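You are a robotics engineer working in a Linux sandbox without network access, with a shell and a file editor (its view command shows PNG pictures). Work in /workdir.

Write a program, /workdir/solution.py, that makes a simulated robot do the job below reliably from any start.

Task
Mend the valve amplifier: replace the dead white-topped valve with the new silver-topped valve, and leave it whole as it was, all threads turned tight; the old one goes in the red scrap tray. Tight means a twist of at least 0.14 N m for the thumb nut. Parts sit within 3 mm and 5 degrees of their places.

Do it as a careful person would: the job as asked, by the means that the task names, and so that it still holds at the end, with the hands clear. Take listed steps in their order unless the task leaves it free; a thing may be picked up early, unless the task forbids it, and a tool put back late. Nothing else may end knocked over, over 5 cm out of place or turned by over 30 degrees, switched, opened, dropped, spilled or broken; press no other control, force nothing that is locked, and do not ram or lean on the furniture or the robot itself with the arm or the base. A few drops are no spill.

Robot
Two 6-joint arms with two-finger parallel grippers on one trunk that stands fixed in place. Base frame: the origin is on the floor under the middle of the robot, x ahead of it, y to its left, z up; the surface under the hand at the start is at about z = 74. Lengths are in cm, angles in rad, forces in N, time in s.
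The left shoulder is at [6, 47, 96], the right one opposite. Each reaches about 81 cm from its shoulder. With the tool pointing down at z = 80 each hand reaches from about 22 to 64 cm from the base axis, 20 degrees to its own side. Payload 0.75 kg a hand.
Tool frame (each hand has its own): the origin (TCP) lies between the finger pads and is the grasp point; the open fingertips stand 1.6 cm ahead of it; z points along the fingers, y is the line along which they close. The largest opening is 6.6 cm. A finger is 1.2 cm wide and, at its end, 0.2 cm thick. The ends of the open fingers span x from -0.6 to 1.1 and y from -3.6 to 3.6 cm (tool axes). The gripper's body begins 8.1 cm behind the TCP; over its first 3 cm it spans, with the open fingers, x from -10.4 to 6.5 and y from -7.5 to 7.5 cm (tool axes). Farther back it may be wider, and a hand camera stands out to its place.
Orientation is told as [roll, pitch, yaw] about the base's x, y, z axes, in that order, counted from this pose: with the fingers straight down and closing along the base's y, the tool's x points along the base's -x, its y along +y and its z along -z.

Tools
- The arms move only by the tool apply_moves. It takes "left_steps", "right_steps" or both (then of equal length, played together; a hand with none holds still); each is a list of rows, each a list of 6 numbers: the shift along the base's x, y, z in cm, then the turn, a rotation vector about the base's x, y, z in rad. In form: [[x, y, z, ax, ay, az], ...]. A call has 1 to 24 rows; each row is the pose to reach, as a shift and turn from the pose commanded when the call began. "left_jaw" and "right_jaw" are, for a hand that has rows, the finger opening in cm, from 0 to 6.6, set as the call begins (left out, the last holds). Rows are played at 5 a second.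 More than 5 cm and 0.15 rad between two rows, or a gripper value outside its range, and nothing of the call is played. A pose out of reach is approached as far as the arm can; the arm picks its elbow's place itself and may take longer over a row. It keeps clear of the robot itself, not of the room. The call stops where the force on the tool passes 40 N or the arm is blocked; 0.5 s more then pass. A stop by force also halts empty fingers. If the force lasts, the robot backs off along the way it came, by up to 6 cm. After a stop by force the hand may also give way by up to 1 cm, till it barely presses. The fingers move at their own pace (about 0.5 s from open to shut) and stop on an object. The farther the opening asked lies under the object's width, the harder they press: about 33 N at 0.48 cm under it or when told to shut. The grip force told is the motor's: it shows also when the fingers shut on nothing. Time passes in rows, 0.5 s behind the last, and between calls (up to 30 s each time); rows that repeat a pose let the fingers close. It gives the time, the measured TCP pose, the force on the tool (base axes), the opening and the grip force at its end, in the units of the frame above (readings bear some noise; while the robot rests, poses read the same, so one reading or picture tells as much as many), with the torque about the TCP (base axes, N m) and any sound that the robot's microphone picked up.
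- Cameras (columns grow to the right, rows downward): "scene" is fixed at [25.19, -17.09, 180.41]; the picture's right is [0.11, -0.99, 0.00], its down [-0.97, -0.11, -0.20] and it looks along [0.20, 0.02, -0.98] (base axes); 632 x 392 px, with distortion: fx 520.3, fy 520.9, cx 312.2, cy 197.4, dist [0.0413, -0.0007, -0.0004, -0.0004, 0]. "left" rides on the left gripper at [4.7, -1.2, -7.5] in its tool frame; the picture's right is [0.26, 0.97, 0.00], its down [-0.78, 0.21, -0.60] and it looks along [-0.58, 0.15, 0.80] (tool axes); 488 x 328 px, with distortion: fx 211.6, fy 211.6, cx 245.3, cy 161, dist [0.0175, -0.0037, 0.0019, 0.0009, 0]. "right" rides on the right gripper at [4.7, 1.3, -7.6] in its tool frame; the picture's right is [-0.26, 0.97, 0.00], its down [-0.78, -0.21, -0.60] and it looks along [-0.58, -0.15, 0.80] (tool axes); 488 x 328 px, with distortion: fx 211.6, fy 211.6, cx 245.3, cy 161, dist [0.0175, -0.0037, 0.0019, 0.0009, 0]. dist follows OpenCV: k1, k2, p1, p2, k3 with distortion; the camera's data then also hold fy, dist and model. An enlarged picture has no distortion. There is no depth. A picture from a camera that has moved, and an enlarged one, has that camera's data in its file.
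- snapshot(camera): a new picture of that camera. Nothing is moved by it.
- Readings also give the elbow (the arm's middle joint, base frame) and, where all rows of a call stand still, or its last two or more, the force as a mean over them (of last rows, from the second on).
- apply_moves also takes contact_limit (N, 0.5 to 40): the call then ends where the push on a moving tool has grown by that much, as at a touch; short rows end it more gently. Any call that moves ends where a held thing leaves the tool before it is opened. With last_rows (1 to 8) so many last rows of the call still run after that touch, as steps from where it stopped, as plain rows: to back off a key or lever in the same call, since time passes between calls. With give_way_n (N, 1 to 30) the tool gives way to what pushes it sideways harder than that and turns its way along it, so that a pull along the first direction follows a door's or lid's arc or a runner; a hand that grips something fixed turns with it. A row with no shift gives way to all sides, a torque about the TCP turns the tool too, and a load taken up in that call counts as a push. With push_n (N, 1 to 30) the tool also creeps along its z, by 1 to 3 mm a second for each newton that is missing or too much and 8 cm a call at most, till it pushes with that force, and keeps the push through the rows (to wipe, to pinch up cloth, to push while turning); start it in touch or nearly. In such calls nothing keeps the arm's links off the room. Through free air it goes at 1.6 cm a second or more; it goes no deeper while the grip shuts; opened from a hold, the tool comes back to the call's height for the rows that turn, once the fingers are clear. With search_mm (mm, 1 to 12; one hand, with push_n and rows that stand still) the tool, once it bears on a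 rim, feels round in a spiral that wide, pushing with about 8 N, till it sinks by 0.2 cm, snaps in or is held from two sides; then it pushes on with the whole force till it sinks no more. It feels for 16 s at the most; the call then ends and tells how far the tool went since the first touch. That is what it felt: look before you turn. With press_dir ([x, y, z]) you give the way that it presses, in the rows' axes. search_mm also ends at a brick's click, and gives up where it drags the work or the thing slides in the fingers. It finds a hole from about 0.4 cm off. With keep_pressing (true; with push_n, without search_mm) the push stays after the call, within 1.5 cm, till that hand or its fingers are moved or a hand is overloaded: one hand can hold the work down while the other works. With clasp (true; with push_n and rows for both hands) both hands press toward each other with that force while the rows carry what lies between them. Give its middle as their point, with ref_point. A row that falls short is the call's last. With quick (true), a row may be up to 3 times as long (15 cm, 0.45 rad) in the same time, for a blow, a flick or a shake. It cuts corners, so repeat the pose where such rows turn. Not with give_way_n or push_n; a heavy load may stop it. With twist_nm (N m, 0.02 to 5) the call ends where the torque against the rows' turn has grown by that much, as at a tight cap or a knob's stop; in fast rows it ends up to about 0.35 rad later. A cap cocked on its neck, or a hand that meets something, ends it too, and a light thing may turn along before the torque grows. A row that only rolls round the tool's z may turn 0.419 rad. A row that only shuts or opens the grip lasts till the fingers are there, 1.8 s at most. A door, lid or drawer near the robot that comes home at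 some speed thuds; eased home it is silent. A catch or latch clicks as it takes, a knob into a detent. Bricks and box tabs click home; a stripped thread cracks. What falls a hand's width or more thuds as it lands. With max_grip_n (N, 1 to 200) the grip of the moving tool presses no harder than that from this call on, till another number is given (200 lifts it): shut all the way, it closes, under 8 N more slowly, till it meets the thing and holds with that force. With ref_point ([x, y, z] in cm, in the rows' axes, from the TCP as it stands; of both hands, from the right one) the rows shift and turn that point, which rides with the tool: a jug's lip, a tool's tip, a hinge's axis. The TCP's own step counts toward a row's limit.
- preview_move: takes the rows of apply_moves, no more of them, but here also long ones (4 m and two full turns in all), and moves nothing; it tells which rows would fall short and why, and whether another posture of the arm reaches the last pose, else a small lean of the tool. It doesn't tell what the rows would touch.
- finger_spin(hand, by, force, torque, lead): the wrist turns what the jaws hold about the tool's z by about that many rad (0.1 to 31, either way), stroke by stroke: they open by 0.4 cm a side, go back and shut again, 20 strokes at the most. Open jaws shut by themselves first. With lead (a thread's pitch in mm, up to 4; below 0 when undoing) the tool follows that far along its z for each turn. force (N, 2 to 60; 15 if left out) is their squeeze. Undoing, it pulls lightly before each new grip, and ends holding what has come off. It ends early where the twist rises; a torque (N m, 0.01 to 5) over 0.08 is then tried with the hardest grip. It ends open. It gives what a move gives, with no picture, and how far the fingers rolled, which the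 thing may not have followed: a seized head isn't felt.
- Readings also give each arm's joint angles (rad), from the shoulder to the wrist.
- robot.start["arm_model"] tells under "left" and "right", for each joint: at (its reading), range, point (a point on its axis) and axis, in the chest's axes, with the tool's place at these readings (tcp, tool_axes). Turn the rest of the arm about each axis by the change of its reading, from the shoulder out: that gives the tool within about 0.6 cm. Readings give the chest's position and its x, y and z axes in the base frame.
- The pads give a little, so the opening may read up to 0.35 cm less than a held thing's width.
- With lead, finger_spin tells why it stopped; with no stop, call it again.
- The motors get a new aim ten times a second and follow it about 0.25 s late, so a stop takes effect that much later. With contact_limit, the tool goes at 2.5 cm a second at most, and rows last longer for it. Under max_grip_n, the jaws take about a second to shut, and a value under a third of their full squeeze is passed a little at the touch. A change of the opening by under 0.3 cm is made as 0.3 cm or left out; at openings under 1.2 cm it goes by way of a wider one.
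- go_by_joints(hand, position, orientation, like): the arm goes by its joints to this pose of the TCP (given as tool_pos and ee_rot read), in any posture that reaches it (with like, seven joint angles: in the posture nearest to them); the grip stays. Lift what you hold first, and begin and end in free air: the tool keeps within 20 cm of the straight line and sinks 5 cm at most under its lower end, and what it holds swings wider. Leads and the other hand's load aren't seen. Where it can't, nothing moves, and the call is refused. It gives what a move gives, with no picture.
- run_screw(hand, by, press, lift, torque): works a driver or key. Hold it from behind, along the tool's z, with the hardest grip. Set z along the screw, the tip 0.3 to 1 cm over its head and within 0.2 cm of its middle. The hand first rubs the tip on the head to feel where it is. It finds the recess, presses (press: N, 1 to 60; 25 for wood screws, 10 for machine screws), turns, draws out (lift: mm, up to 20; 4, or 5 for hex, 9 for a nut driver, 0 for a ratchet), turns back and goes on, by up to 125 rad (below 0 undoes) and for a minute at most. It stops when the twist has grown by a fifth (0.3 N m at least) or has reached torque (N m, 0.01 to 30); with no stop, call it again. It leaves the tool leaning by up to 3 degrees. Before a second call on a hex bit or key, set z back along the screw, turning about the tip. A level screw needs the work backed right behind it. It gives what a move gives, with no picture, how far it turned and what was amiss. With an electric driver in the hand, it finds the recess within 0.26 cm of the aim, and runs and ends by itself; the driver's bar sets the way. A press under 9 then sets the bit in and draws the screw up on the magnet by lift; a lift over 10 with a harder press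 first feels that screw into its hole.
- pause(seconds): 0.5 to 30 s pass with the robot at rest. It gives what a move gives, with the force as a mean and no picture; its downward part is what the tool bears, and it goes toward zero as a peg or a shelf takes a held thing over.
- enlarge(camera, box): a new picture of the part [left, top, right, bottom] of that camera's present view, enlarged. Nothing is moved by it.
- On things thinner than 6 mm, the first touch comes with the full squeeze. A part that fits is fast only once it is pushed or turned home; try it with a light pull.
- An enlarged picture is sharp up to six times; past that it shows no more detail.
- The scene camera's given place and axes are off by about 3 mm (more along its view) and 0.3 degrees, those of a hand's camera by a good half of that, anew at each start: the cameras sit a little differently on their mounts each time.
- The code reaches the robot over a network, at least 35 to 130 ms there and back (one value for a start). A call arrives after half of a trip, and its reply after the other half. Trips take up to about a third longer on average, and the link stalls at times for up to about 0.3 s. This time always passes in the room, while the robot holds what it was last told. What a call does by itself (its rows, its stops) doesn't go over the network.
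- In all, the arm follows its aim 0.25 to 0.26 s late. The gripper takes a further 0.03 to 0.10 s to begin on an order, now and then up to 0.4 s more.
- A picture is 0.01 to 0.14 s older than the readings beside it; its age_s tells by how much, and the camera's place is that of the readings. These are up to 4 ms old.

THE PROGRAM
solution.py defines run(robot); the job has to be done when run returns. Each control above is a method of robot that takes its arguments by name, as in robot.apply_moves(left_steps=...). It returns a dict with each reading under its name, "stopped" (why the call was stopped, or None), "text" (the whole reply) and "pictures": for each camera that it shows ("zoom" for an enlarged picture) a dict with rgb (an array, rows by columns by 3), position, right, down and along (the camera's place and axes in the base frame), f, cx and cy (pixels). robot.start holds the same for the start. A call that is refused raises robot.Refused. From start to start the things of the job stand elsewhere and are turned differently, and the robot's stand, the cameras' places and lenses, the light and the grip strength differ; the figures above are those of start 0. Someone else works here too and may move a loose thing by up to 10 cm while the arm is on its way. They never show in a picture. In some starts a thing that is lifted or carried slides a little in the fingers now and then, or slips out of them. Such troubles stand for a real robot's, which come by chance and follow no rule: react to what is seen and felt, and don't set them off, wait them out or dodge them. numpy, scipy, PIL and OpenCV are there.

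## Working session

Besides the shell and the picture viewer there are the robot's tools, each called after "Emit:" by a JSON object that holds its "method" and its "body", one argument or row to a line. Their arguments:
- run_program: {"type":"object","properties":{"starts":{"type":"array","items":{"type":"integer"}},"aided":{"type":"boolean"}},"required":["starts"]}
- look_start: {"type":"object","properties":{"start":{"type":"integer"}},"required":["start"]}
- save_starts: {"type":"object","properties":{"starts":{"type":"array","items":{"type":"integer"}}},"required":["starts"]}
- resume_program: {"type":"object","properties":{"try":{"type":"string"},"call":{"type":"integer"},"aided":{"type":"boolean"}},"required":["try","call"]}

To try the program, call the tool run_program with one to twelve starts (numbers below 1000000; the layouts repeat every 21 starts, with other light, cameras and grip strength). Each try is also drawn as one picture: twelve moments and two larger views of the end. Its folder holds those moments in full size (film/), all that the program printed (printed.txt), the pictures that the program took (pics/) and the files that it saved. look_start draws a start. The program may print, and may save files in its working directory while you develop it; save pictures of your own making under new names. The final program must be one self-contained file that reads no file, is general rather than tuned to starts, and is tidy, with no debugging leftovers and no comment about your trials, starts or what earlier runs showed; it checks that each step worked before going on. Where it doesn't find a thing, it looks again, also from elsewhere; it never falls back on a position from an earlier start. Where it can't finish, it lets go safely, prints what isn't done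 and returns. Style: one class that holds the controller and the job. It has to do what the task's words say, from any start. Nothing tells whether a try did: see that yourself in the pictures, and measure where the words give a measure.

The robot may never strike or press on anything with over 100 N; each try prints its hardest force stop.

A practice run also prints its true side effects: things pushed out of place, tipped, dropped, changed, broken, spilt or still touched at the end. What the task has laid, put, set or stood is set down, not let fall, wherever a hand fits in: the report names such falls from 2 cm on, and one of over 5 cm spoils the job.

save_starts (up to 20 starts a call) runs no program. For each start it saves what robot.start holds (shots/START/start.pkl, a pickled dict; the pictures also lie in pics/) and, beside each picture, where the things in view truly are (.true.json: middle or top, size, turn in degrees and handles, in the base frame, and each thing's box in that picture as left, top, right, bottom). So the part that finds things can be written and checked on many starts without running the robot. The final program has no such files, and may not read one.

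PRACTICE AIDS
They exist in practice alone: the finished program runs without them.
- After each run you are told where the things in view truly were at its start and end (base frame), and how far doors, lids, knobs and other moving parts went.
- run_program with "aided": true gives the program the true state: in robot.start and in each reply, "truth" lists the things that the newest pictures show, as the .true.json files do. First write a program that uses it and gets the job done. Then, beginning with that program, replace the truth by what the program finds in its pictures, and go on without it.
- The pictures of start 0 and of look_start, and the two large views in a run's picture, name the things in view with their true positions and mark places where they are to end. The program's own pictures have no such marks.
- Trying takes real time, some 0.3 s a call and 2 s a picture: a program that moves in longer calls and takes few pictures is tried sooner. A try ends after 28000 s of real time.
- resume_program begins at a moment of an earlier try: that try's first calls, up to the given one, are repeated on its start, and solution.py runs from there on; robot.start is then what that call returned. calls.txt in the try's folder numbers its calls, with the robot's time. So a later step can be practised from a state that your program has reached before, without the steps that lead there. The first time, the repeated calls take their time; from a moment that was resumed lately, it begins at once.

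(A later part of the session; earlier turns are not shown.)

Emit:
{"method": "run_program", "body": {
  "starts": [8],
  "aided": true
}}

```text
start 8: the program ran to its end; ended at 1 s after 8 calls; force stops 0; side effects: none; picture: runs/003_start8/film.png
truly, at the start (base frame, cm): valve cage middle [45.7, -10.0, 82.6], turned -90.0 degrees; silver-topped valve middle [45.7, -7.6, 81.1], turned -90.0 degrees; silver-topped valve middle [57.9, -35.2, 75.5], turned 28.0 degrees; thumb nut middle [45.7, -2.2, 88.2], turned -90.0 degrees; thumb nut middle [45.7, -17.8, 88.2], turned -90.0 degrees; dead white-topped valve middle [45.7, -12.4, 81.1], turned -90.0 degrees; amp scrap top [46.0, 13.2, 74.4], turned -90.0 degrees; red scrap tray middle [46.0, 13.2, 75.4], turned -90.0 degrees; amplifier chassis middle [48.0, -10.0, 81.3], turned -90.0 degrees
truly, at the end (base frame, cm): valve cage middle [45.7, -10.0, 82.6], turned -90.0 degrees; silver-topped valve middle [45.7, -7.6, 81.1], turned -90.0 degrees; silver-topped valve middle [57.9, -35.2, 75.5], turned 28.0 degrees; thumb nut middle [45.7, -2.2, 88.2], turned -90.0 degrees; thumb nut middle [45.7, -17.8, 88.2], turned -90.0 degrees; dead white-topped valve middle [45.7, -12.4, 81.1], turned -90.0 degrees; amp scrap top [46.0, 13.2, 74.4], turned -90.0 degrees; red scrap tray middle [46.0, 13.2, 75.4], turned -90.0 degrees; amplifier chassis middle [48.0, -10.0, 81.3], turned -90.0 degrees
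64, -0.3205, -0.9401]), 'along': array([ 0.321 ,  0.8836, -0.3409]), 'f': 2003.2, 'cx': -317.0, 'cy': -87.8, 'age_s': 0.103}
2.60 times; it has an f, cx and cy of its own (389, 632, 3) {'position': array([ 16.93, -85.09, 118.45]), 'right': array([ 0.9399, -0.3414,  0.    ]), 'down': array([-0.1164, -0.3205, -0.9401]), 'along': array([ 0.321 ,  0.8836, -0.3409]), 'f': 1334.7, 'cx': 269.6, 'cy': 45.1, 'age_s': 0.104}
3.74 times; it has an f, cx and cy of its own (389, 632, 3) {'position': array([ 16.93, -85.09, 118.45]), 'right': array([ 0.9399, -0.3414,  0.    ]), 'down': array([-0.1164, -0.3205, -0.9401]), 'along': array([ 0.321 ,  0.8836, -0.3409]), 'f': 1918.6, 'cx': -66.6, 'cy': -348.2, 'age_s': 0.084}
7.13 times; it has an f, cx and cy of its own (389, 632, 3) {'position': array([ 16.93, -85.09, 118.45]), 'right': array([ 0.9399, -0.3414,  0.    ]), 'down': array([-0.1164, -0.3205, -0.9401]), 'along': array([ 0.321 ,  0.8836, -0.3409]), 'f': 3651.3, 'cx': -766.1, 'cy': -796.7, 'age_s': 0.098}
6.55 times; it has an f, cx and cy of its own (389, 632, 3) {'position': array([ 16.93, -85.09, 118.45]), 'right': array([ 0.9399, -0.3414,  0.    ]), 'down': array([-0.1164, -0.3205, -0.9401]), 'along': array([ 0.321 ,  0.8836, -0.3409]), 'f': 3354.1, 'cx': -93.9, 'cy': -799.0, 'age_s': 0.111}
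[{'name': 'valve cage', 'centre': [45.7, -10.0, 82.6], 'size': [18.0, 5.6, 9.8], 'yaw': -90.0, 'tilt': 0, 'foot_top_z': [77.7, 87.5]}, {'name': 'silver-topped valve', 'centre': [45.7, -7.6, 81.1], 'size': [3.0, 3.0, 8.5], 'yaw': -90.0, 'tilt': 0, 'foot_top_z': [76.8, 85.4]}, {'name': 'silver-topped valve', 'centre': [57.9, -35.2, 75.5], 'size': [3.0, 3.0, 8.5], 'yaw': 28.0, 'tilt': 91, 'foot_top_z': [73.9, 77.1]}, {'name': 'thumb nut', 'centre': [45.7, -2.2, 88.2], 'size': [2.2, 2.2, 1.4], 'yaw': -90.0, 'tilt': 0, 'foot_top_z': [87.5, 88.9]}, {'name': 'thumb nut', 'centre': [45.7, -17.8, 88.2], 'size': [2.2, 2.2, 1.4], 'yaw': -90.0, 'tilt': 0, 'foot_top_z': [87.5, 88.9]}, {'name': 'dead white-topped valve', 'centre': [45.7, -12.4, 81.1], 'size': [3.0, 3.0, 8.5], 'yaw': -90.0, 'tilt': 0, 'foot_top_z': [76.8, 85.4]}, {'name': 'amp scrap', 'top': [46.0, 13.2, 74.4], 'size': [12.4, 8.4], 'yaw': -90.0}, {'name': 'red scrap tray', 'centre': [46.0, 13.2, 75.4], 'size': [13.0, 9.0, 2.8], 'yaw': -90.0, 'tilt': 0, 'foot_top_z': [74.0, 76.8]}, {'name': 'amplifier chassis', 'centre': [48.0, -10.0, 81.3], 'size': [26.0, 14.7, 14.6], 'yaw': -90.0, 'tilt': 0, 'foot_top_z': [74.0, 88.6]}]
```

```bash
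cd /workdir; ls -R runs/003_start8; head -c 1200 runs/003_start8/printed.txt; cat runs/003_start8/calls.txt; cat > /tmp/mont.py <<'E'
import sys,cv2,numpy as np
out=sys.argv[1]; cols=int(sys.argv[2]); fs=sys.argv[3:]
ims=[cv2.imread(f) for f in fs]
h=max(i.shape[0] for i in ims); w=max(i.shape[1] for i in ims)
rows=(len(ims)+cols-1)//cols
M=np.zeros((rows*h,cols*w,3),np.uint8)
for k,(i,f) in enumerate(zip(ims,fs)):
    i=i.copy()
    cv2.putText(i,f.split('/')[-1][:-4],(3,14),0,0.5,(0,255,255),1)
    M[k//cols*h:k//cols*h+i.shape[0],k%cols*w:k%cols*w+i.shape[1]]=i
cv2.imwrite(out,M)
E
python3 /tmp/mont.py /tmp/a.png 2 runs/003_start8/pics/*zoom.png
```

```text
runs/003_start8:
calls.txt
film
film.png
pics
printed.txt
solution.py

runs/003_start8/film:
00_0s.png
01_0s.png
02_0s.png
03_0s.png
04_0s.png
05_0s.png
06_1s.png
07_1s.png
08_1s.png
09_1s.png
10_1s.png
11_1s.png

runs/003_start8/pics:
000_left.json
000_left.png
000_right.json
000_right.png
000_scene.json
000_scene.png
001_zoom.json
001_zoom.png
002_zoom.json
002_zoom.png
003_zoom.json
003_zoom.png
004_zoom.json
004_zoom.png
005_zoom.json
005_zoom.png
006_zoom.json
006_zoom.png
007_zoom.json
007_zoom.png
008_zoom.json
008_zoom.png
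['Refused', 'start']
3.72 times; it has an f, cx and cy of its own (389, 632, 3) {'position': array([ 16.93, -85.09, 118.45]), 'right': array([ 0.9399, -0.3414,  0.    ]), 'down': array([-0.1164, -0.3205, -0.9401]), 'along': array([ 0.321 ,  0.8836, -0.3409]), 'f': 1905.9, 'cx': -65.3, 'cy': 379.7, 'age_s': 0.096}
3.01 times; it has an f, cx and cy of its own (389, 632, 3) {'position': array([ 16.93, -85.09, 118.45]), 'right': array([ 0.9399, -0.3414,  0.    ]), 'down': array([-0.1164, -0.3205, -0.9401]), 'along': array([ 0.321 ,  0.8836, -0.3409]), 'f': 1542.1, 'cx': -259.9, 'cy': 231.6, 'age_s': 0.109}
3.90 times; it has an f, cx and cy of its own (389, 632, 3) {'position': array([ 16.93, -85.09, 118.45]), 'right': array([ 0.9399, -0.3414,  0.    ]), 'down': array([-0.1164, -0.3205, -0.9401]), 'along': array([ 0.321 ,  0.8836, -0.3409]), 'f': 1998.3, 'cx': -25.8, 'cy': 106.6, 'age_s': 0.09}
3.91 times; it has an f, cx and cy of its own (389, 632, 3) {'position': array([ 16.93, -85.09, 118.45]), 'right': array([ 0.9399, -0.3414,  0.    ]), 'down': array([-0.1164, -0.3205, -0.9401]), 'along': array([ 0.321 ,  0.8836, -0.3409]), 'f': 2003.2, 'cx': -317.0, 'cy': -87.8, 'age_s': 0.1031 0.1 s enlarge
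2 0.1 s enlarge
3 0.2 s enlarge
4 0.3 s enlarge
5 0.4 s enlarge
6 0.5 s enlarge
7 0.6 s enlarge
8 0.6 s enlarge
```

View /tmp/a.png

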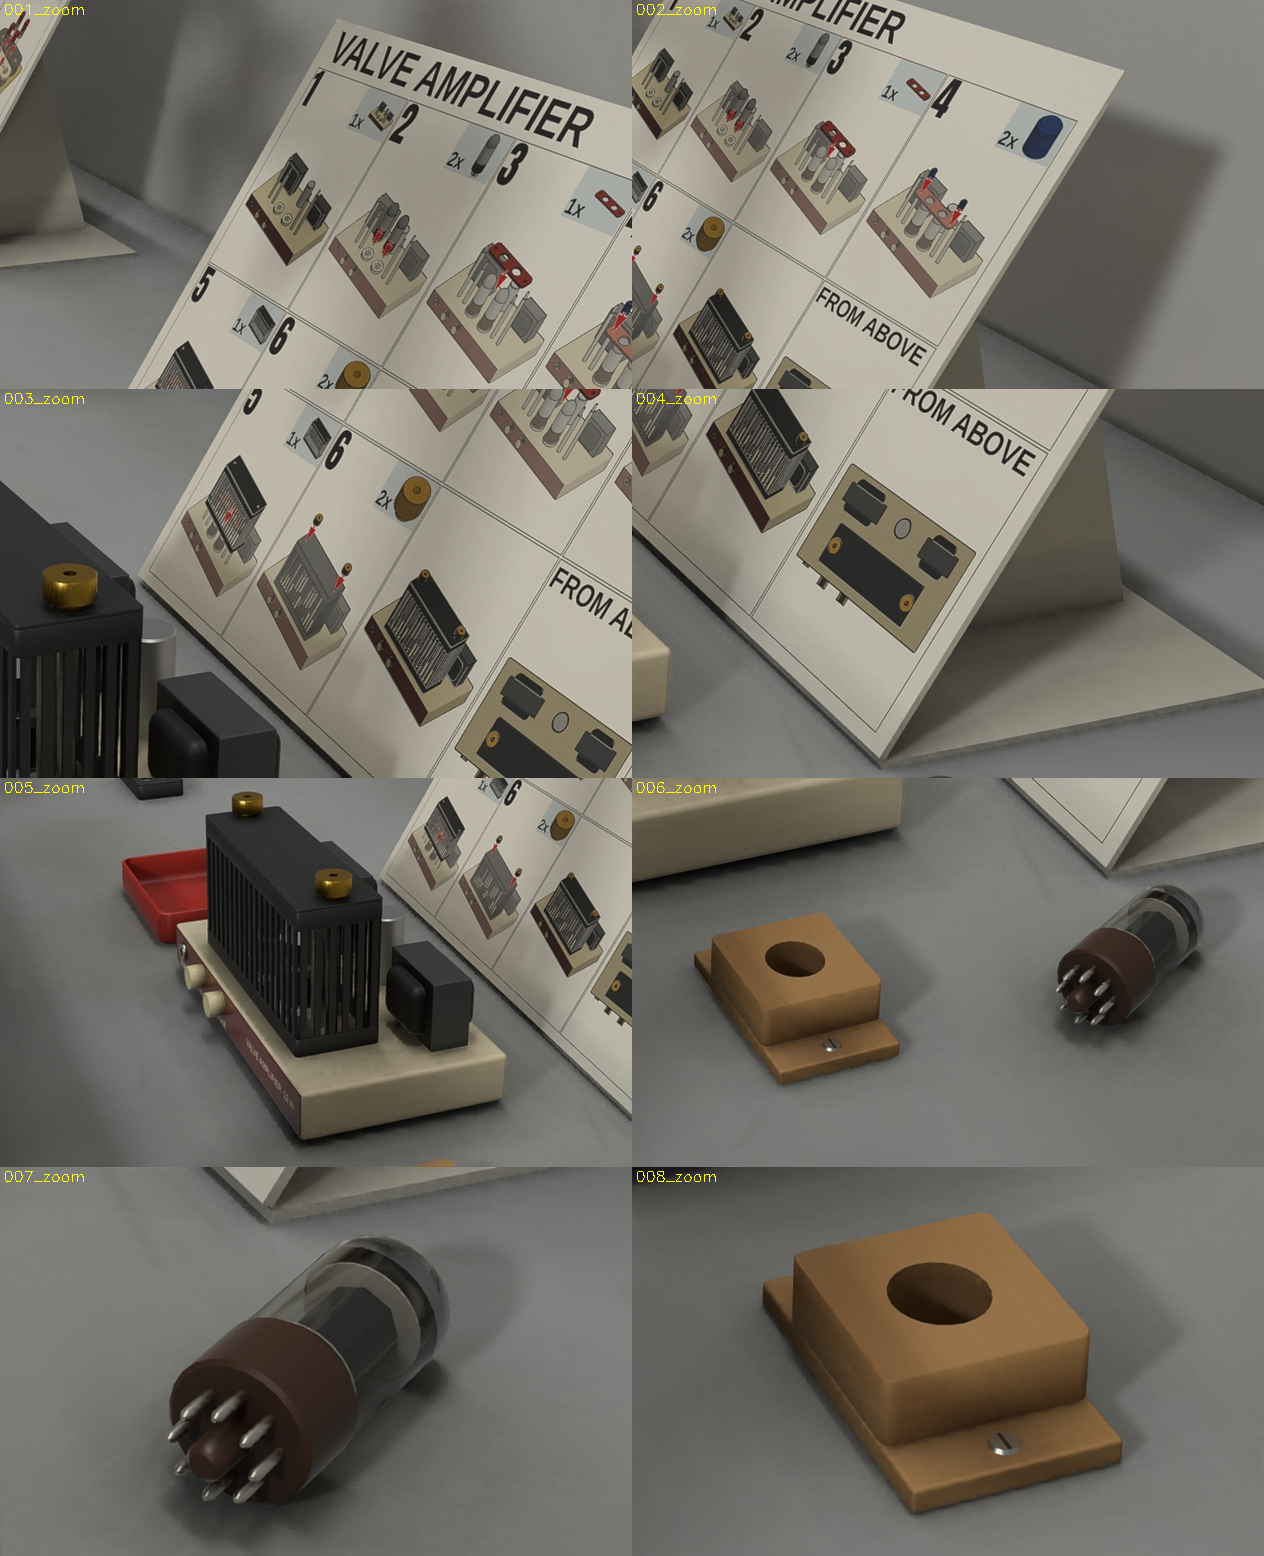

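```bash
cd /workdir; cat > solution.py <<'E'
import numpy as np
from PIL import Image
def run(robot):
    for i,b in enumerate([[100,50,205,115],[160,30,265,95],[215,10,320,75],[265,0,370,60],[140,110,245,175],[190,90,295,155],[240,70,345,135],[280,50,385,115]]):
        r=robot.enlarge(camera='scene',box=b)
E
```

```text
(no output)
```

Emit:
{"method": "run_program", "body": {
  "starts": [10],
  "aided": true
}}

```text
start 10: the program ran to its end; ended at 1 s after 8 calls; force stops 0; side effects: none; picture: runs/004_start10/film.png
truly, at the start (base frame, cm): valve cage middle [45.7, -5.0, 82.6], turned -90.0 degrees; silver-topped valve middle [45.7, -2.6, 81.1], turned -90.0 degrees; silver-topped valve middle [53.1, -35.3, 75.5], turned 24.0 degrees; thumb nut middle [45.7, 2.8, 88.2], turned -90.0 degrees; thumb nut middle [45.7, -12.8, 88.2], turned -90.0 degrees; dead white-topped valve middle [45.7, -7.4, 81.1], turned -90.0 degrees; amp scrap top [46.0, 18.2, 74.4], turned -90.0 degrees; red scrap tray middle [46.0, 18.2, 75.4], turned -90.0 degrees; amplifier chassis middle [48.0, -5.0, 81.3], turned -90.0 degrees
truly, at the end (base frame, cm): valve cage middle [45.7, -5.0, 82.6], turned -90.0 degrees; silver-topped valve middle [45.7, -2.6, 81.1], turned -90.0 degrees; silver-topped valve middle [53.1, -35.3, 75.5], turned 24.0 degrees; thumb nut middle [45.7, 2.8, 88.2], turned -90.0 degrees; thumb nut middle [45.7, -12.8, 88.2], turned -90.0 degrees; dead white-topped valve middle [45.7, -7.4, 81.1], turned -90.0 degrees; amp scrap top [46.0, 18.2, 74.4], turned -90.0 degrees; red scrap tray middle [46.0, 18.2, 75.4], turned -90.0 degrees; amplifier chassis middle [48.0, -5.0, 81.3], turned -90.0 degrees
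```

```bash
cd /workdir; python3 /tmp/mont.py /tmp/a.png 2 runs/004_start10/pics/*zoom.png
```

```text
(no output)
```

View /tmp/a.png

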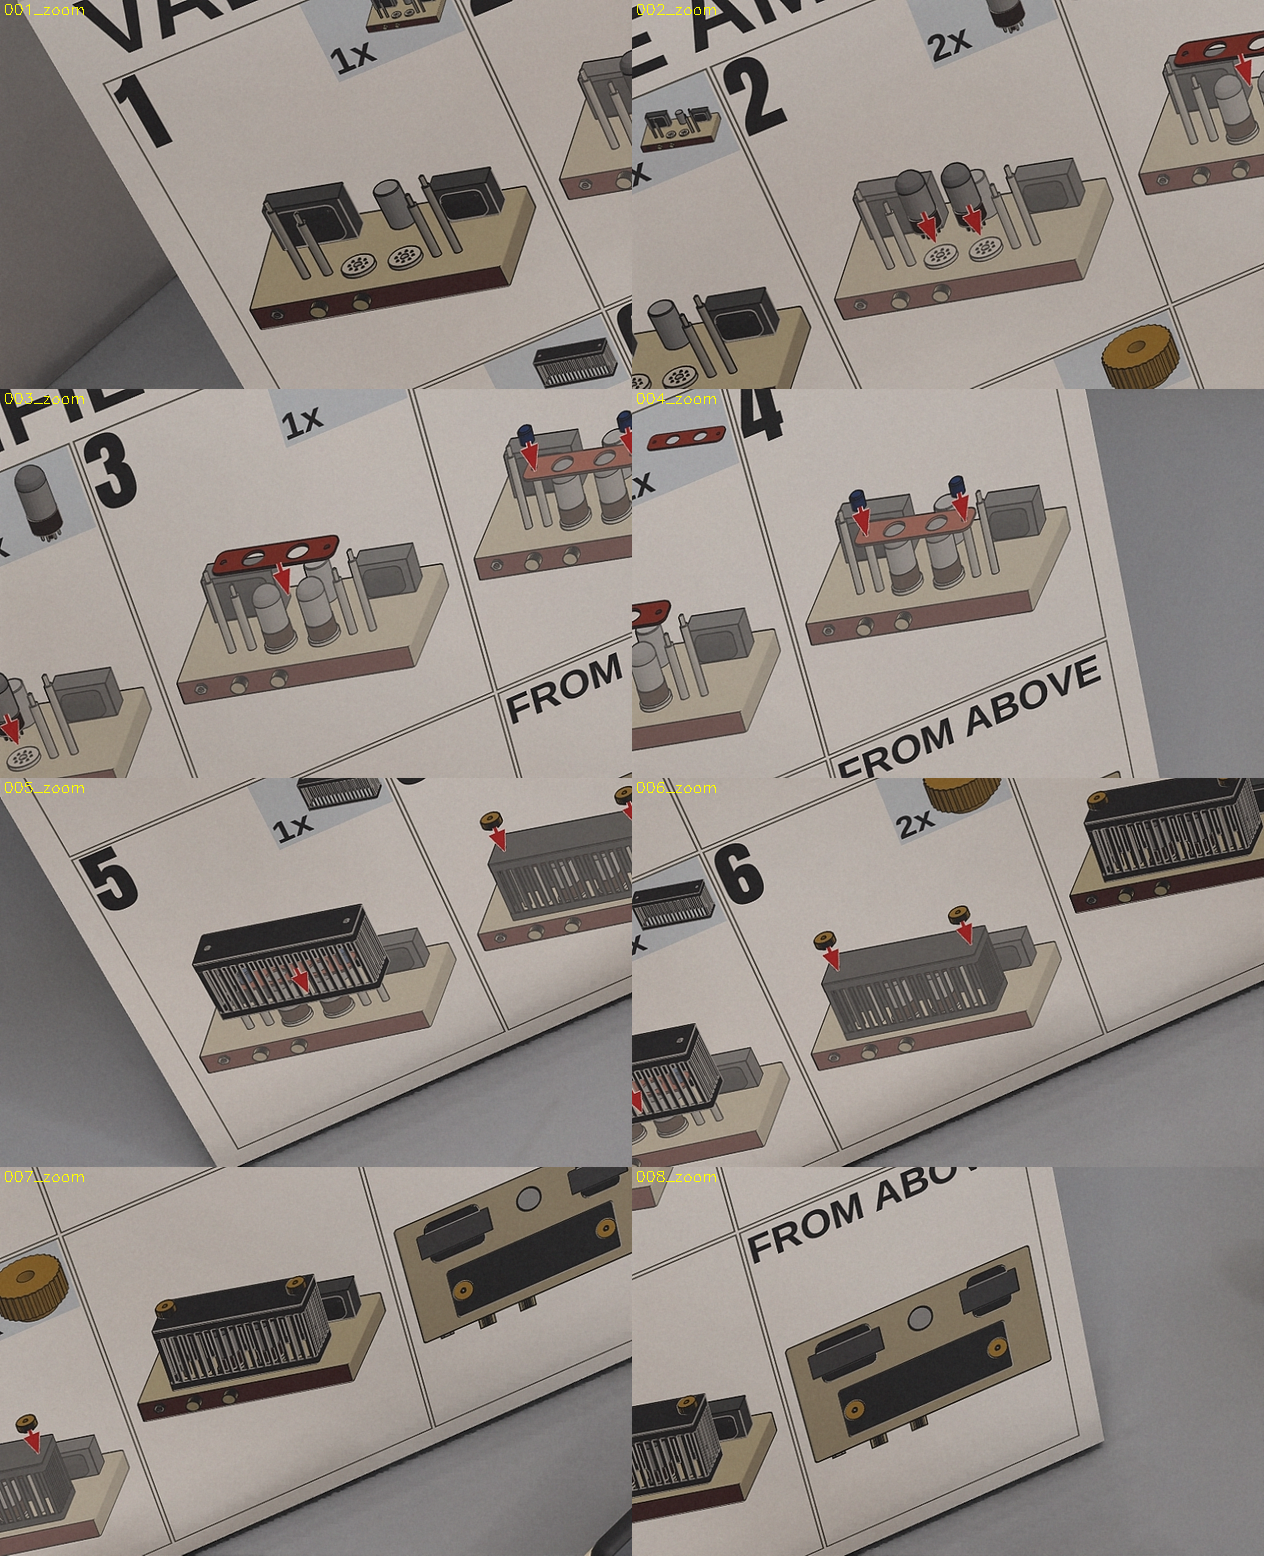

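```bash
cd /workdir; cat > solution.py <<'E'
import numpy as np, time, os, sys
def run(robot):
    print(os.getcwd(), os.listdir('.'), os.path.exists('/workdir/shots'), sys.version)
    s=robot.start
    def show(r,tag):
        print(tag,r['time'],r['right_tool_pos'],r['right_ee_rot'],r['right_contact_force'],r['right_torque'],r['right_joint angles'],list(r.get('pictures',{}).keys()),r['stopped'])
    show(s,'start')
    p=np.array(s['right_tool_pos'])
    d=np.array([45.7,-12.8,98])-p
    n=8
    t=time.time()
    r=robot.apply_moves(right_steps=[list(d*(i+1)/n)+[0,0,0] for i in range(n)])
    print(r['text']); print(r.keys())
    show(r,'go'); print(time.time()-t)
    r=robot.pause(seconds=1); show(r,'pause')
    r=robot.snapshot(camera='right'); print(r['text'], r.keys())
    r=robot.enlarge(camera='right',box=[0,0,488,328])
    r=robot.enlarge(camera='right',box=[122,0,366,164])
    for ax in range(3):
        for sg in [1]*6+[-1]*8:
            v=[0]*6; v[ax]=0.1*sg
            r=robot.apply_moves(right_steps=[v]); show(r,f'{ax} {sg}')
    print(time.time()-t)
    print(robot.preview_move(right_steps=[[0,0,-10,0,-1.57,0]])['text'])
E
```

```text
(no output)
```

Emit:
{"method": "run_program", "body": {
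  "starts": [10]
}}

```text
start 10: the program ran to its end; ended at 36 s after 48 calls; force stops 0; side effects: none; picture: runs/005_start10/film.png
truly, at the start (base frame, cm): valve cage middle [45.7, -5.0, 82.6], turned -90.0 degrees; silver-topped valve middle [45.7, -2.6, 81.1], turned -90.0 degrees; silver-topped valve middle [53.1, -35.3, 75.5], turned 24.0 degrees; thumb nut middle [45.7, 2.8, 88.2], turned -90.0 degrees; thumb nut middle [45.7, -12.8, 88.2], turned -90.0 degrees; dead white-topped valve middle [45.7, -7.4, 81.1], turned -90.0 degrees; amp scrap top [46.0, 18.2, 74.4], turned -90.0 degrees; red scrap tray middle [46.0, 18.2, 75.4], turned -90.0 degrees; amplifier chassis middle [48.0, -5.0, 81.3], turned -90.0 degrees
truly, at the end (base frame, cm): valve cage middle [45.7, -5.0, 82.6], turned -90.0 degrees; silver-topped valve middle [45.7, -2.6, 81.1], turned -90.0 degrees; silver-topped valve middle [53.1, -35.3, 75.5], turned 24.0 degrees; thumb nut middle [45.7, 2.8, 88.2], turned -90.0 degrees; thumb nut middle [45.7, -12.8, 88.2], turned -90.0 degrees; dead white-topped valve middle [45.7, -7.4, 81.1], turned -90.0 degrees; amp scrap top [46.0, 18.2, 74.4], turned -90.0 degrees; amplifier chassis middle [48.0, -5.0, 81.3], turned -90.0 degrees; red scrap tray middle [46.0, 18.2, 75.4], turned -90.0 degrees; amplifier leaflet middle [75.2, -6.6, 87.3], turned -110.0 degrees
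0.005] [15.1, 15.5, 4.2] [-0.22, 0.19, -0.04] [0.717, 0.651, 0.0, 0.901, 0.0, 1.627, 0.712] [] None
1 -1 24.9 [45.37, -12.82, 96.8] [-0.024, 0.028, 0.004] [16.2, 14.2, 2.9] [-0.23, 0.21, -0.02] [0.716, 0.649, 0.0, 0.906, 0.0, 1.623, 0.71] [] None
1 -1 25.6 [45.36, -12.96, 96.71] [-0.024, 0.028, 0.006] [16.8, 14.7, 2.9] [-0.21, 0.21, -0.05] [0.714, 0.646, 0.0, 0.916, 0.0, 1.618, 0.707] [] None
2 1 26.4 [45.39, -13.0, 96.71] [-0.024, 0.028, 0.004] [10.2, 9.1, -0.3] [0.0, -0.08, -0.01] [0.712, 0.644, 0.0, 0.916, 0.0, 1.618, 0.707] [] None
2 1 27.2 [45.33, -13.0, 96.84] [-0.024, 0.03, 0.004] [-2.1, -1.5, -5.1] [0.14, -0.26, 0.06] [0.712, 0.644, 0.0, 0.915, 0.0, 1.623, 0.707] [] None
2 1 27.9 [45.34, -13.0, 96.87] [-0.024, 0.03, 0.004] [0.3, 0.1, -4.6] [0.14, -0.18, 0.0] [0.712, 0.644, 0.0, 0.915, 0.0, 1.623, 0.707] [] None
2 1 28.7 [45.36, -13.03, 97.0] [-0.024, 0.028, 0.004] [-2.3, -2.7, -5.8] [0.14, -0.26, -0.07] [0.712, 0.644, 0.0, 0.909, 0.0, 1.627, 0.707] [] None
2 1 29.5 [45.36, -13.0, 97.14] [-0.024, 0.028, 0.004] [-2.2, -1.7, -6.7] [0.2, -0.27, -0.03] [0.712, 0.642, 0.0, 0.906, 0.0, 1.63, 0.707] [] None
2 1 30.2 [45.36, -13.03, 97.36] [-0.023, 0.028, 0.004] [-2.7, -1.6, -6.2] [0.15, -0.26, -0.03] [0.712, 0.642, 0.0, 0.899, 0.0, 1.637, 0.707] [] None
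2 -1 31.0 [45.37, -13.02, 97.38] [-0.023, 0.028, 0.004] [1.5, 0.4, -3.6] [-0.01, -0.07, 0.0] [0.712, 0.642, 0.0, 0.899, 0.0, 1.637, 0.707] [] None
2 -1 31.8 [45.37, -13.02, 97.41] [-0.023, 0.026, 0.004] [3.7, 3.9, -1.5] [-0.08, 0.06, -0.01] [0.712, 0.642, 0.0, 0.899, 0.0, 1.637, 0.707] [] None
2 -1 32.5 [45.39, -13.01, 97.41] [-0.023, 0.026, 0.004] [5.7, 6.6, 0.0] [-0.23, 0.2, 0.0] [0.712, 0.642, 0.0, 0.899, 0.002, 1.637, 0.707] [] None
2 -1 33.3 [45.44, -12.96, 97.42] [-0.019, 0.024, 0.004] [9.0, 8.7, 2.4] [-0.23, 0.19, -0.05] [0.712, 0.642, 0.0, 0.897, 0.002, 1.634, 0.707] [] None
2 -1 34.1 [45.38, -12.99, 97.07] [-0.021, 0.026, 0.004] [14.5, 13.7, 3.3] [-0.23, 0.2, -0.03] [0.712, 0.642, 0.0, 0.909, 0.002, 1.623, 0.707] [] None
2 -1 34.8 [45.37, -13.0, 97.05] [-0.021, 0.026, 0.004] [14.7, 13.1, 3.7] [-0.26, 0.24, 0.0] [0.712, 0.641, 0.0, 0.911, 0.002, 1.623, 0.707] [] None
2 -1 35.6 [45.42, -12.99, 96.98] [-0.021, 0.025, 0.004] [14.3, 12.4, 4.3] [-0.21, 0.24, -0.03] [0.712, 0.641, 0.0, 0.915, 0.002, 1.62, 0.707] [] None
2 -1 36.4 [45.42, -12.99, 96.88] [-0.021, 0.025, 0.004] [13.5, 11.7, 4.2] [-0.23, 0.2, 0.0] [0.712, 0.641, 0.0, 0.918, 0.002, 1.616, 0.707] [] None
17.93587374687195
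every row is in reach
```

```bash
cd /workdir; cat runs/005_start10/printed.txt; ls runs/005_start10/pics | wc -l
```

```text
/workdir/runs/005_start10 ['.link', 'solution.py', 'printed.txt', 'pics'] True 3.13.15 (main, Aug  5 2026, 12:25:43) [GCC 15.3.0]
start 0.0 [32.62, -13.42, 103.96] [-0.012, 0.011, 0.003] [0.9, -0.2, 0.6] [-0.03, -0.02, 0.02] [0.901, 0.25, 0.0, 1.311, 0.0, 1.599, 0.897] ['scene', 'right', 'left'] None
time: 2.2
left_tool_pos: [32.17, 14.65, 103.97]
left_ee_rot: [0.014, 0.008, -0.004]
left_contact_force: [-1.7, 3.3, -0.5]
left_torque: [-0.17, -0.09, 0.0]
left_grip_width: 6.59
left_gripper_force: 0.1
left_joint angles: [0.89, 0.204, 0.0, 1.374, 0.0, 1.58, 0.887]
left_elbow: [13.49, 37.69, 124.2]
right_tool_pos: [45.42, -12.98, 98.0]
right_ee_rot: [-0.011, 0.012, 0.002]
right_contact_force: [-12.5, -11.6, -5.0]
right_torque: [0.23, -0.15, 0.0]
right_grip_width: 6.59
right_gripper_force: 0.0
right_joint angles: [0.712, 0.628, 0.0, 0.904, 0.0, 1.628, 0.71]
right_elbow: [23.01, -32.3, 116.82]
right joints allow a turn about the tool's z of: [2.269, -3.665]
chest position: [-0.01, 0.0, 96.0]
chest axes: [[1.0, 0.0, 0.0], [0.0, 1.0, 0.0], [0.0, 0.0, 1.0]]
dict_keys(['stopped', 'text', 'time', 'left_tool_pos', 'left_ee_rot', 'left_contact_force', 'left_torque', 'left_grip_width', 'left_gripper_force', 'left_joint angles', 'left_elbow', 'right_tool_pos', 'right_ee_rot', 'right_contact_force', 'right_torque', 'right_grip_width', 'right_gripper_force', 'right_joint angles', 'right_elbow', "right joints allow a turn about the tool's z of", 'chest position', 'chest axes', 'pictures'])
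go 2.2 [45.42, -12.98, 98.0] [-0.011, 0.012, 0.002] [-12.5, -11.6, -5.0] [0.23, -0.15, 0.0] [0.712, 0.628, 0.0, 0.904, 0.0, 1.628, 0.71] [] None
0.8430190086364746
pause 3.7 [45.47, -12.94, 98.01] [-0.011, 0.012, 0.002] [-12.6, -10.9, -4.2] [0.22, -0.13, -0.03] [0.712, 0.63, 0.0, 0.901, 0.0, 1.628, 0.71] [] None
taken dict_keys(['stopped', 'text', 'taken', 'pictures'])
0 1 4.7 [45.53, -12.91, 97.92] [-0.011, 0.012, 0.003] [-13.7, -11.6, -4.9] [0.26, -0.17, 0.02] [0.712, 0.634, 0.0, 0.895, 0.0, 1.628, 0.709] [] None
0 1 5.5 [45.63, -12.82, 97.97] [-0.011, 0.012, 0.003] [-12.1, -10.8, -5.3] [0.25, -0.21, 0.01] [0.712, 0.641, 0.0, 0.881, 0.0, 1.637, 0.709] [] None
0 1 6.2 [45.72, -12.75, 97.91] [-0.012, 0.012, 0.003] [-13.7, -11.3, -5.1] [0.24, -0.22, 0.01] [0.712, 0.648, 0.0, 0.871, 0.0, 1.641, 0.709] [] None
0 1 7.0 [45.8, -12.75, 97.87] [-0.012, 0.014, 0.003] [-13.3, -12.1, -4.9] [0.26, -0.23, 0.02] [0.71, 0.653, 0.0, 0.864, 0.0, 1.644, 0.705] [] None
0 1 7.8 [45.91, -12.7, 97.97] [-0.012, 0.012, 0.003] [-15.6, -11.5, -4.4] [0.21, -0.17, -0.01] [0.71, 0.656, 0.0, 0.853, 0.0, 1.649, 0.705] [] None
0 1 8.5 [46.08, -12.72, 97.96] [-0.01, 0.012, 0.003] [-14.7, -13.5, -5.3] [0.21, -0.21, 0.03] [0.707, 0.661, 0.0, 0.845, 0.0, 1.653, 0.702] [] None
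0 -1 9.3 [46.09, -12.72, 97.97] [-0.01, 0.012, 0.003] [-0.8, -1.9, 0.7] [0.04, 0.07, -0.01] [0.707, 0.661, 0.0, 0.843, 0.0, 1.653, 0.702] [] None
0 -1 10.1 [46.04, -12.77, 97.85] [-0.014, 0.016, 0.003] [7.0, 7.2, 4.5] [-0.15, 0.31, 0.01] [0.707, 0.663, 0.0, 0.848, 0.0, 1.653, 0.703] [] None
0 -1 10.8 [46.04, -12.8, 97.69] [-0.016, 0.017, 0.003] [10.0, 7.3, 4.0] [-0.23, 0.23, -0.01] [0.707, 0.663, 0.0, 0.852, 0.0, 1.649, 0.703] [] None
0 -1 11.6 [45.93, -12.88, 97.26] [-0.019, 0.023, 0.004] [12.5, 11.1, 3.7] [-0.25, 0.18, 0.0] [0.707, 0.663, 0.0, 0.867, 0.0, 1.642, 0.703] [] None
0 -1 12.4 [45.85, -12.92, 96.82] [-0.022, 0.026, 0.003] [16.8, 14.1, 2.9] [-0.22, 0.16, 0.01] [0.707, 0.663, 0.0, 0.883, 0.0, 1.632, 0.703] [] None
0 -1 13.1 [45.84, -12.93, 96.82] [-0.022, 0.026, 0.003] [16.6, 13.5, 3.5] [-0.27, 0.17, -0.01] [0.707, 0.661, 0.0, 0.883, 0.0, 1.632, 0.703] [] None
0 -1 13.9 [45.72, -12.92, 96.73] [-0.025, 0.028, 0.004] [17.5, 14.4, 4.0] [-0.27, 0.19, 0.06] [0.709, 0.658, 0.0, 0.892, 0.0, 1.628, 0.705] [] None
0 -1 14.7 [45.63, -12.97, 96.78] [-0.025, 0.028, 0.004] [16.5, 14.1, 3.0] [-0.24, 0.21, 0.01] [0.709, 0.654, 0.0, 0.899, 0.0, 1.627, 0.705] [] None
1 1 15.4 [45.48, -12.82, 96.79] [-0.025, 0.028, 0.004] [15.1, 12.0, 2.3] [-0.21, 0.12, 0.02] [0.714, 0.653, 0.0, 0.899, 0.0, 1.627, 0.71] [] None
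1 1 16.2 [45.48, -12.81, 96.8] [-0.025, 0.028, 0.002] [7.0, 5.2, -0.8] [-0.14, 0.05, 0.0] [0.714, 0.653, 0.0, 0.901, 0.0, 1.625, 0.71] [] None
1 1 17.0 [45.49, -12.8, 96.84] [-0.023, 0.026, 0.002] [-4.5, -4.1, -5.6] [0.1, -0.21, -0.01] [0.714, 0.653, 0.0, 0.899, 0.0, 1.625, 0.71] [] None
1 1 17.8 [45.45, -12.69, 96.9] [-0.021, 0.025, 0.004] [-4.8, -5.4, -4.9] [0.12, -0.19, 0.0] [0.716, 0.653, 0.0, 0.897, 0.0, 1.625, 0.712] [] None
1 1 18.5 [45.44, -12.6, 97.04] [-0.019, 0.023, 0.004] [-5.0, -5.4, -5.6] [0.13, -0.25, -0.01] [0.717, 0.653, 0.0, 0.894, 0.0, 1.627, 0.714] [] None
1 1 19.3 [45.41, -12.45, 97.2] [-0.017, 0.019, 0.003] [-7.5, -6.5, -4.6] [0.18, -0.27, 0.03] [0.719, 0.653, 0.0, 0.887, 0.0, 1.628, 0.716] [] None
1 -1 20.1 [45.4, -12.46, 97.29] [-0.017, 0.019, 0.003] [-7.6, -6.3, -4.5] [0.16, -0.27, -0.02] [0.721, 0.653, 0.0, 0.885, 0.0, 1.632, 0.716] [] None
1 -1 21.0 [45.4, -12.45, 97.31] [-0.017, 0.019, 0.003] [0.1, 0.8, -1.2] [0.02, -0.1, -0.02] [0.721, 0.653, 0.0, 0.883, 0.0, 1.632, 0.716] [] None
1 -1 21.8 [45.4, -12.46, 97.31] [-0.017, 0.019, 0.003] [6.6, 5.6, 1.8] [-0.21, 0.12, 0.02] [0.721, 0.651, 0.0, 0.885, 0.0, 1.632, 0.716] [] None
1 -1 22.6 [45.36, -12.52, 97.14] [-0.019, 0.023, 0.005] [13.6, 12.2, 2.2] [-0.18, 0.11, -0.01] [0.719, 0.651, 0.0, 0.89, 0.0, 1.63, 0.714] [] None
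1 -1 23.3 [45.34, -12.59, 96.98] [-0.021, 0.024, 0.005] [14.0, 12.5, 3.7] [-0.25, 0.19, 0.01] [0.719, 0.651, 0.0, 0.895, 0.0, 1.627, 0.712] [] None
1 -1 24.1 [45.32, -12.66, 96.87] [-0.022, 0.026, 0.005] [15.1, 15.5, 4.2] [-0.22, 0.19, -0.04] [0.717, 0.651, 0.0, 0.901, 0.0, 1.627, 0.712] [] None
1 -1 24.9 [45.37, -12.82, 96.8] [-0.024, 0.028, 0.004] [16.2, 14.2, 2.9] [-0.23, 0.21, -0.02] [0.716, 0.649, 0.0, 0.906, 0.0, 1.623, 0.71] [] None
1 -1 25.6 [45.36, -12.96, 96.71] [-0.024, 0.028, 0.006] [16.8, 14.7, 2.9] [-0.21, 0.21, -0.05] [0.714, 0.646, 0.0, 0.916, 0.0, 1.618, 0.707] [] None
2 1 26.4 [45.39, -13.0, 96.71] [-0.024, 0.028, 0.004] [10.2, 9.1, -0.3] [0.0, -0.08, -0.01] [0.712, 0.644, 0.0, 0.916, 0.0, 1.618, 0.707] [] None
2 1 27.2 [45.33, -13.0, 96.84] [-0.024, 0.03, 0.004] [-2.1, -1.5, -5.1] [0.14, -0.26, 0.06] [0.712, 0.644, 0.0, 0.915, 0.0, 1.623, 0.707] [] None
2 1 27.9 [45.34, -13.0, 96.87] [-0.024, 0.03, 0.004] [0.3, 0.1, -4.6] [0.14, -0.18, 0.0] [0.712, 0.644, 0.0, 0.915, 0.0, 1.623, 0.707] [] None
2 1 28.7 [45.36, -13.03, 97.0] [-0.024, 0.028, 0.004] [-2.3, -2.7, -5.8] [0.14, -0.26, -0.07] [0.712, 0.644, 0.0, 0.909, 0.0, 1.627, 0.707] [] None
2 1 29.5 [45.36, -13.0, 97.14] [-0.024, 0.028, 0.004] [-2.2, -1.7, -6.7] [0.2, -0.27, -0.03] [0.712, 0.642, 0.0, 0.906, 0.0, 1.63, 0.707] [] None
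2 1 30.2 [45.36, -13.03, 97.36] [-0.023, 0.028, 0.004] [-2.7, -1.6, -6.2] [0.15, -0.26, -0.03] [0.712, 0.642, 0.0, 0.899, 0.0, 1.637, 0.707] [] None
2 -1 31.0 [45.37, -13.02, 97.38] [-0.023, 0.028, 0.004] [1.5, 0.4, -3.6] [-0.01, -0.07, 0.0] [0.712, 0.642, 0.0, 0.899, 0.0, 1.637, 0.707] [] None
2 -1 31.8 [45.37, -13.02, 97.41] [-0.023, 0.026, 0.004] [3.7, 3.9, -1.5] [-0.08, 0.06, -0.01] [0.712, 0.642, 0.0, 0.899, 0.0, 1.637, 0.707] [] None
2 -1 32.5 [45.39, -13.01, 97.41] [-0.023, 0.026, 0.004] [5.7, 6.6, 0.0] [-0.23, 0.2, 0.0] [0.712, 0.642, 0.0, 0.899, 0.002, 1.637, 0.707] [] None
2 -1 33.3 [45.44, -12.96, 97.42] [-0.019, 0.024, 0.004] [9.0, 8.7, 2.4] [-0.23, 0.19, -0.05] [0.712, 0.642, 0.0, 0.897, 0.002, 1.634, 0.707] [] None
2 -1 34.1 [45.38, -12.99, 97.07] [-0.021, 0.026, 0.004] [14.5, 13.7, 3.3] [-0.23, 0.2, -0.03] [0.712, 0.642, 0.0, 0.909, 0.002, 1.623, 0.707] [] None
2 -1 34.8 [45.37, -13.0, 97.05] [-0.021, 0.026, 0.004] [14.7, 13.1, 3.7] [-0.26, 0.24, 0.0] [0.712, 0.641, 0.0, 0.911, 0.002, 1.623, 0.707] [] None
2 -1 35.6 [45.42, -12.99, 96.98] [-0.021, 0.025, 0.004] [14.3, 12.4, 4.3] [-0.21, 0.24, -0.03] [0.712, 0.641, 0.0, 0.915, 0.002, 1.62, 0.707] [] None
2 -1 36.4 [45.42, -12.99, 96.88] [-0.021, 0.025, 0.004] [13.5, 11.7, 4.2] [-0.23, 0.2, 0.0] [0.712, 0.641, 0.0, 0.918, 0.002, 1.616, 0.707] [] None
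17.93587374687195
every row is in reach
12
```

```bash
cd /workdir; ls runs/005_start10/pics; python3 /tmp/mont.py /tmp/a.png 2 runs/005_start10/pics/00[1-9]*.png; cat runs/005_start10/pics/00[1-9]*.json
```

```text
000_left.json
000_left.png
000_right.json
000_right.png
000_scene.json
000_scene.png
003_right.json
003_right.png
004_zoom.json
004_zoom.png
005_zoom.json
005_zoom.png
{"position": [40.86, -11.65, 105.63], "right": [0.2542, 0.967, -0.013], "down": [0.7832, -0.1979, 0.5895], "along": [0.5675, -0.16, -0.8077], "f": 211.6, "cx": 245.3, "cy": 161.0, "fy": 211.6, "dist": [0.0175, -0.0037, 0.0019, 0.0009, 0], "model": "radial", "age_s": 0.031}{"position": [40.86, -11.65, 105.63], "right": [0.2542, 0.967, -0.013], "down": [0.7832, -0.1979, 0.5895], "along": [0.5675, -0.16, -0.8077], "f": 213.2, "cx": 245.9, "cy": 161.4, "age_s": 0.024}{"position": [40.86, -11.65, 105.63], "right": [0.2542, 0.967, -0.013], "down": [0.7832, -0.1979, 0.5895], "along": [0.5675, -0.16, -0.8077], "f": 424.4, "cx": 247.0, "cy": 321.4, "age_s": 0.028}
```

View /tmp/a.png

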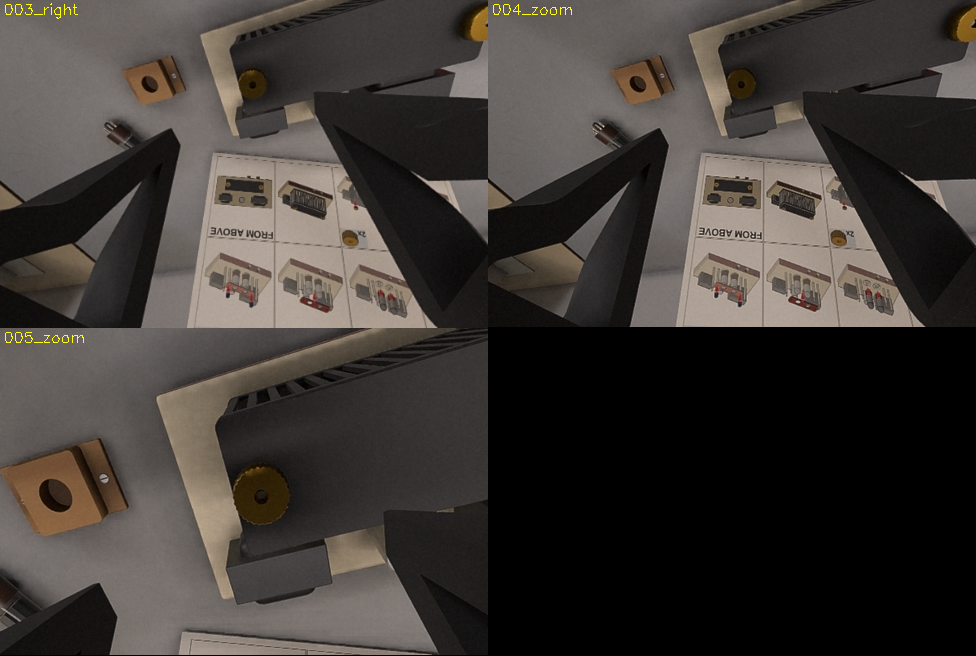

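```bash
mkdir -p /workdir/dev; cd /workdir; cat > dev/kin.py <<'E'
import numpy as np
from scipy.spatial.transform import Rotation as Rot
DOWN=np.diag([-1.,1.,-1.])
def rot(v): return Rot.from_rotvec(v).as_matrix()
def rvec(R): return Rot.from_matrix(R).as_rotvec()
def pose(p=(0,0,0),R=None):
    T=np.eye(4); T[:3,3]=p
    if R is not None: T[:3,:3]=R
    return T
def inv(T):
    return pose(-T[:3,:3].T@T[:3,3],T[:3,:3].T)
def tool(r,h):
    return pose(r[h+'_tool_pos'],Rot.from_euler('xyz',r[h+'_ee_rot']).as_matrix()@DOWN)
def campose(p):
    return pose(p['position'],Rot.from_matrix(np.c_[p['right'],p['down'],p['along']]).as_matrix())
J6=[0,1,3,4,5,6]
class Arm:
    def __init__(s,start,h):
        m=start['arm_model'][h]
        C=pose(start['chest position'],np.array(start['chest axes']).T)
        s.at=np.array(m['at'])[J6]; s.rng=np.array(m['range'])[J6]
        s.pt=np.array(m['point'])[J6]@C[:3,:3].T+C[:3,3]
        ax=np.array(m['axis'])[J6]@C[:3,:3].T; s.ax=ax/np.linalg.norm(ax,axis=1)[:,None]
        s.M=C@pose(m['tcp'],Rot.from_matrix(np.array(m['tool_axes']).T).as_matrix())
    def fk(s,q,jac=False):
        T=np.eye(4); A=[];P=[]
        for i in range(6):
            A.append(T[:3,:3]@s.ax[i]); P.append(T[:3,:3]@s.pt[i]+T[:3,3])
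            R=rot(s.ax[i]*(q[i]-s.at[i])); T=T@pose(s.pt[i]-R@s.pt[i],R)
        T=T@s.M
        if not jac: return T
        A=np.array(A);P=np.array(P)
        return T,np.vstack([np.cross(A,T[:3,3]-P).T,A.T])
    def ik(s,G,q):
        q=np.array(q,float)
        for _ in range(60):
            T,J=s.fk(q,True)
            e=np.r_[G[:3,3]-T[:3,3],rvec(G[:3,:3]@T[:3,:3].T)*20]
            if np.abs(e).max()<1e-4: break
            J=J*np.array([1,1,1,20,20,20])[:,None]
            d=np.linalg.solve(J.T@J+0.05*np.eye(6),J.T@e)
            q+=d*min(1,0.3/np.abs(d).max())
        return q
def joints(r,h): return np.array(r[h+'_joint angles'])[J6]
E
cat > dev/log.py <<'E'
import pickle
class Logged:
    def __init__(s,robot):
        s.r=robot; s.start=robot.start; s.Refused=robot.Refused; s.f=open('log.pkl','wb'); s.n=0
        s.put('start',{},robot.start)
    def put(s,name,k,r):
        r=dict(r); r.pop('text',None) if name in('apply_moves',) and not r.get('stopped') and 0 else None
        if name!='start' and r.get('pictures'):
            r['pictures']={c:{a:b for a,b in p.items() if a!='rgb'} for c,p in r['pictures'].items()}
        pickle.dump((s.n,name,k,r),s.f); s.f.flush(); s.n+=1
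    def note(s,**k):
        pickle.dump((s.n-1,'note',k,{}),s.f); s.f.flush()
    def __getattr__(s,name):
        def f(**k):
            r=getattr(s.r,name)(**k); s.put(name,k,r); return r
        return f
def load(d):
    out=[]
    with open(d+'/log.pkl','rb') as f:
        while True:
            try: out.append(pickle.load(f))
            except EOFError: break
    return out
E
cat > solution.py <<'E'
import sys; sys.path.insert(0,'/workdir/dev')
from kin import *; from log import *
def run(robot):
    robot=Logged(robot)
    h='right'
    arm=Arm(robot.start,h)
    y0=[t for t in robot.start['truth'] if t['name']=='valve cage'][0]['centre'][1]
    cmd=pose([45.7,y0-7.8,100],DOWN)
    r=robot.go_by_joints(hand=h,position=list(cmd[:3,3]),orientation=[0,0,0]); print(r['text'])
    robot.note(cmd=cmd)
    q0=arm.ik(cmd,joints(r,h))
    def go(G,n=1):
        nonlocal cmd
        d=np.r_[G[:3,3]-cmd[:3,3],rvec(G[:3,:3]@cmd[:3,:3].T)]
        n=max(n,int(np.ceil(max(np.linalg.norm(d[:3])/3,np.linalg.norm(d[3:])/0.12))))
        r=robot.apply_moves(**{h+'_steps':[list(d*(i+1)/n) for i in range(n)]})
        cmd=G; robot.note(cmd=cmd); return r
    robot.pause(seconds=10); robot.note(cmd=cmd)
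    for a in list(np.arange(1,6))+list(np.arange(4,-6,-1))+list(np.arange(-4,1)):
        go(arm.fk(q0+a*0.006))
    robot.pause(seconds=20); robot.note(cmd=cmd)
    for p,e in [((45.7,-7.8,96),(0,0,0)),((40,-7.8,96),(0,0,0)),((38,0,98),(0,0,0)),((42,7.8,96),(0,0,0)),((36,-8,90),(0,-0.5,0)),((34,0,84),(0,-0.8,0)),((38,-16,88),(0,-0.3,0.6)),((45,-20,88),(0,0,1.2)),((47,-12,100),(0,0,1.57)),((45,0,104),(0,0.4,0)),((45.7,-7.8,93),(0,0,0))]:
        G=pose(np.array(p)+[0,y0,0],Rot.from_euler('xyz',e).as_matrix()@DOWN)
        up=G.copy(); up[2,3]=max(100,G[2,3]+2); c=cmd.copy(); c[2,3]=max(100,c[2,3])
        go(c); go(up); go(G)
        robot.enlarge(camera=h,box=[0,0,488,328])
        robot.enlarge(camera=h,box=[122,0,366,164])
E
```

```text
(no output)
```

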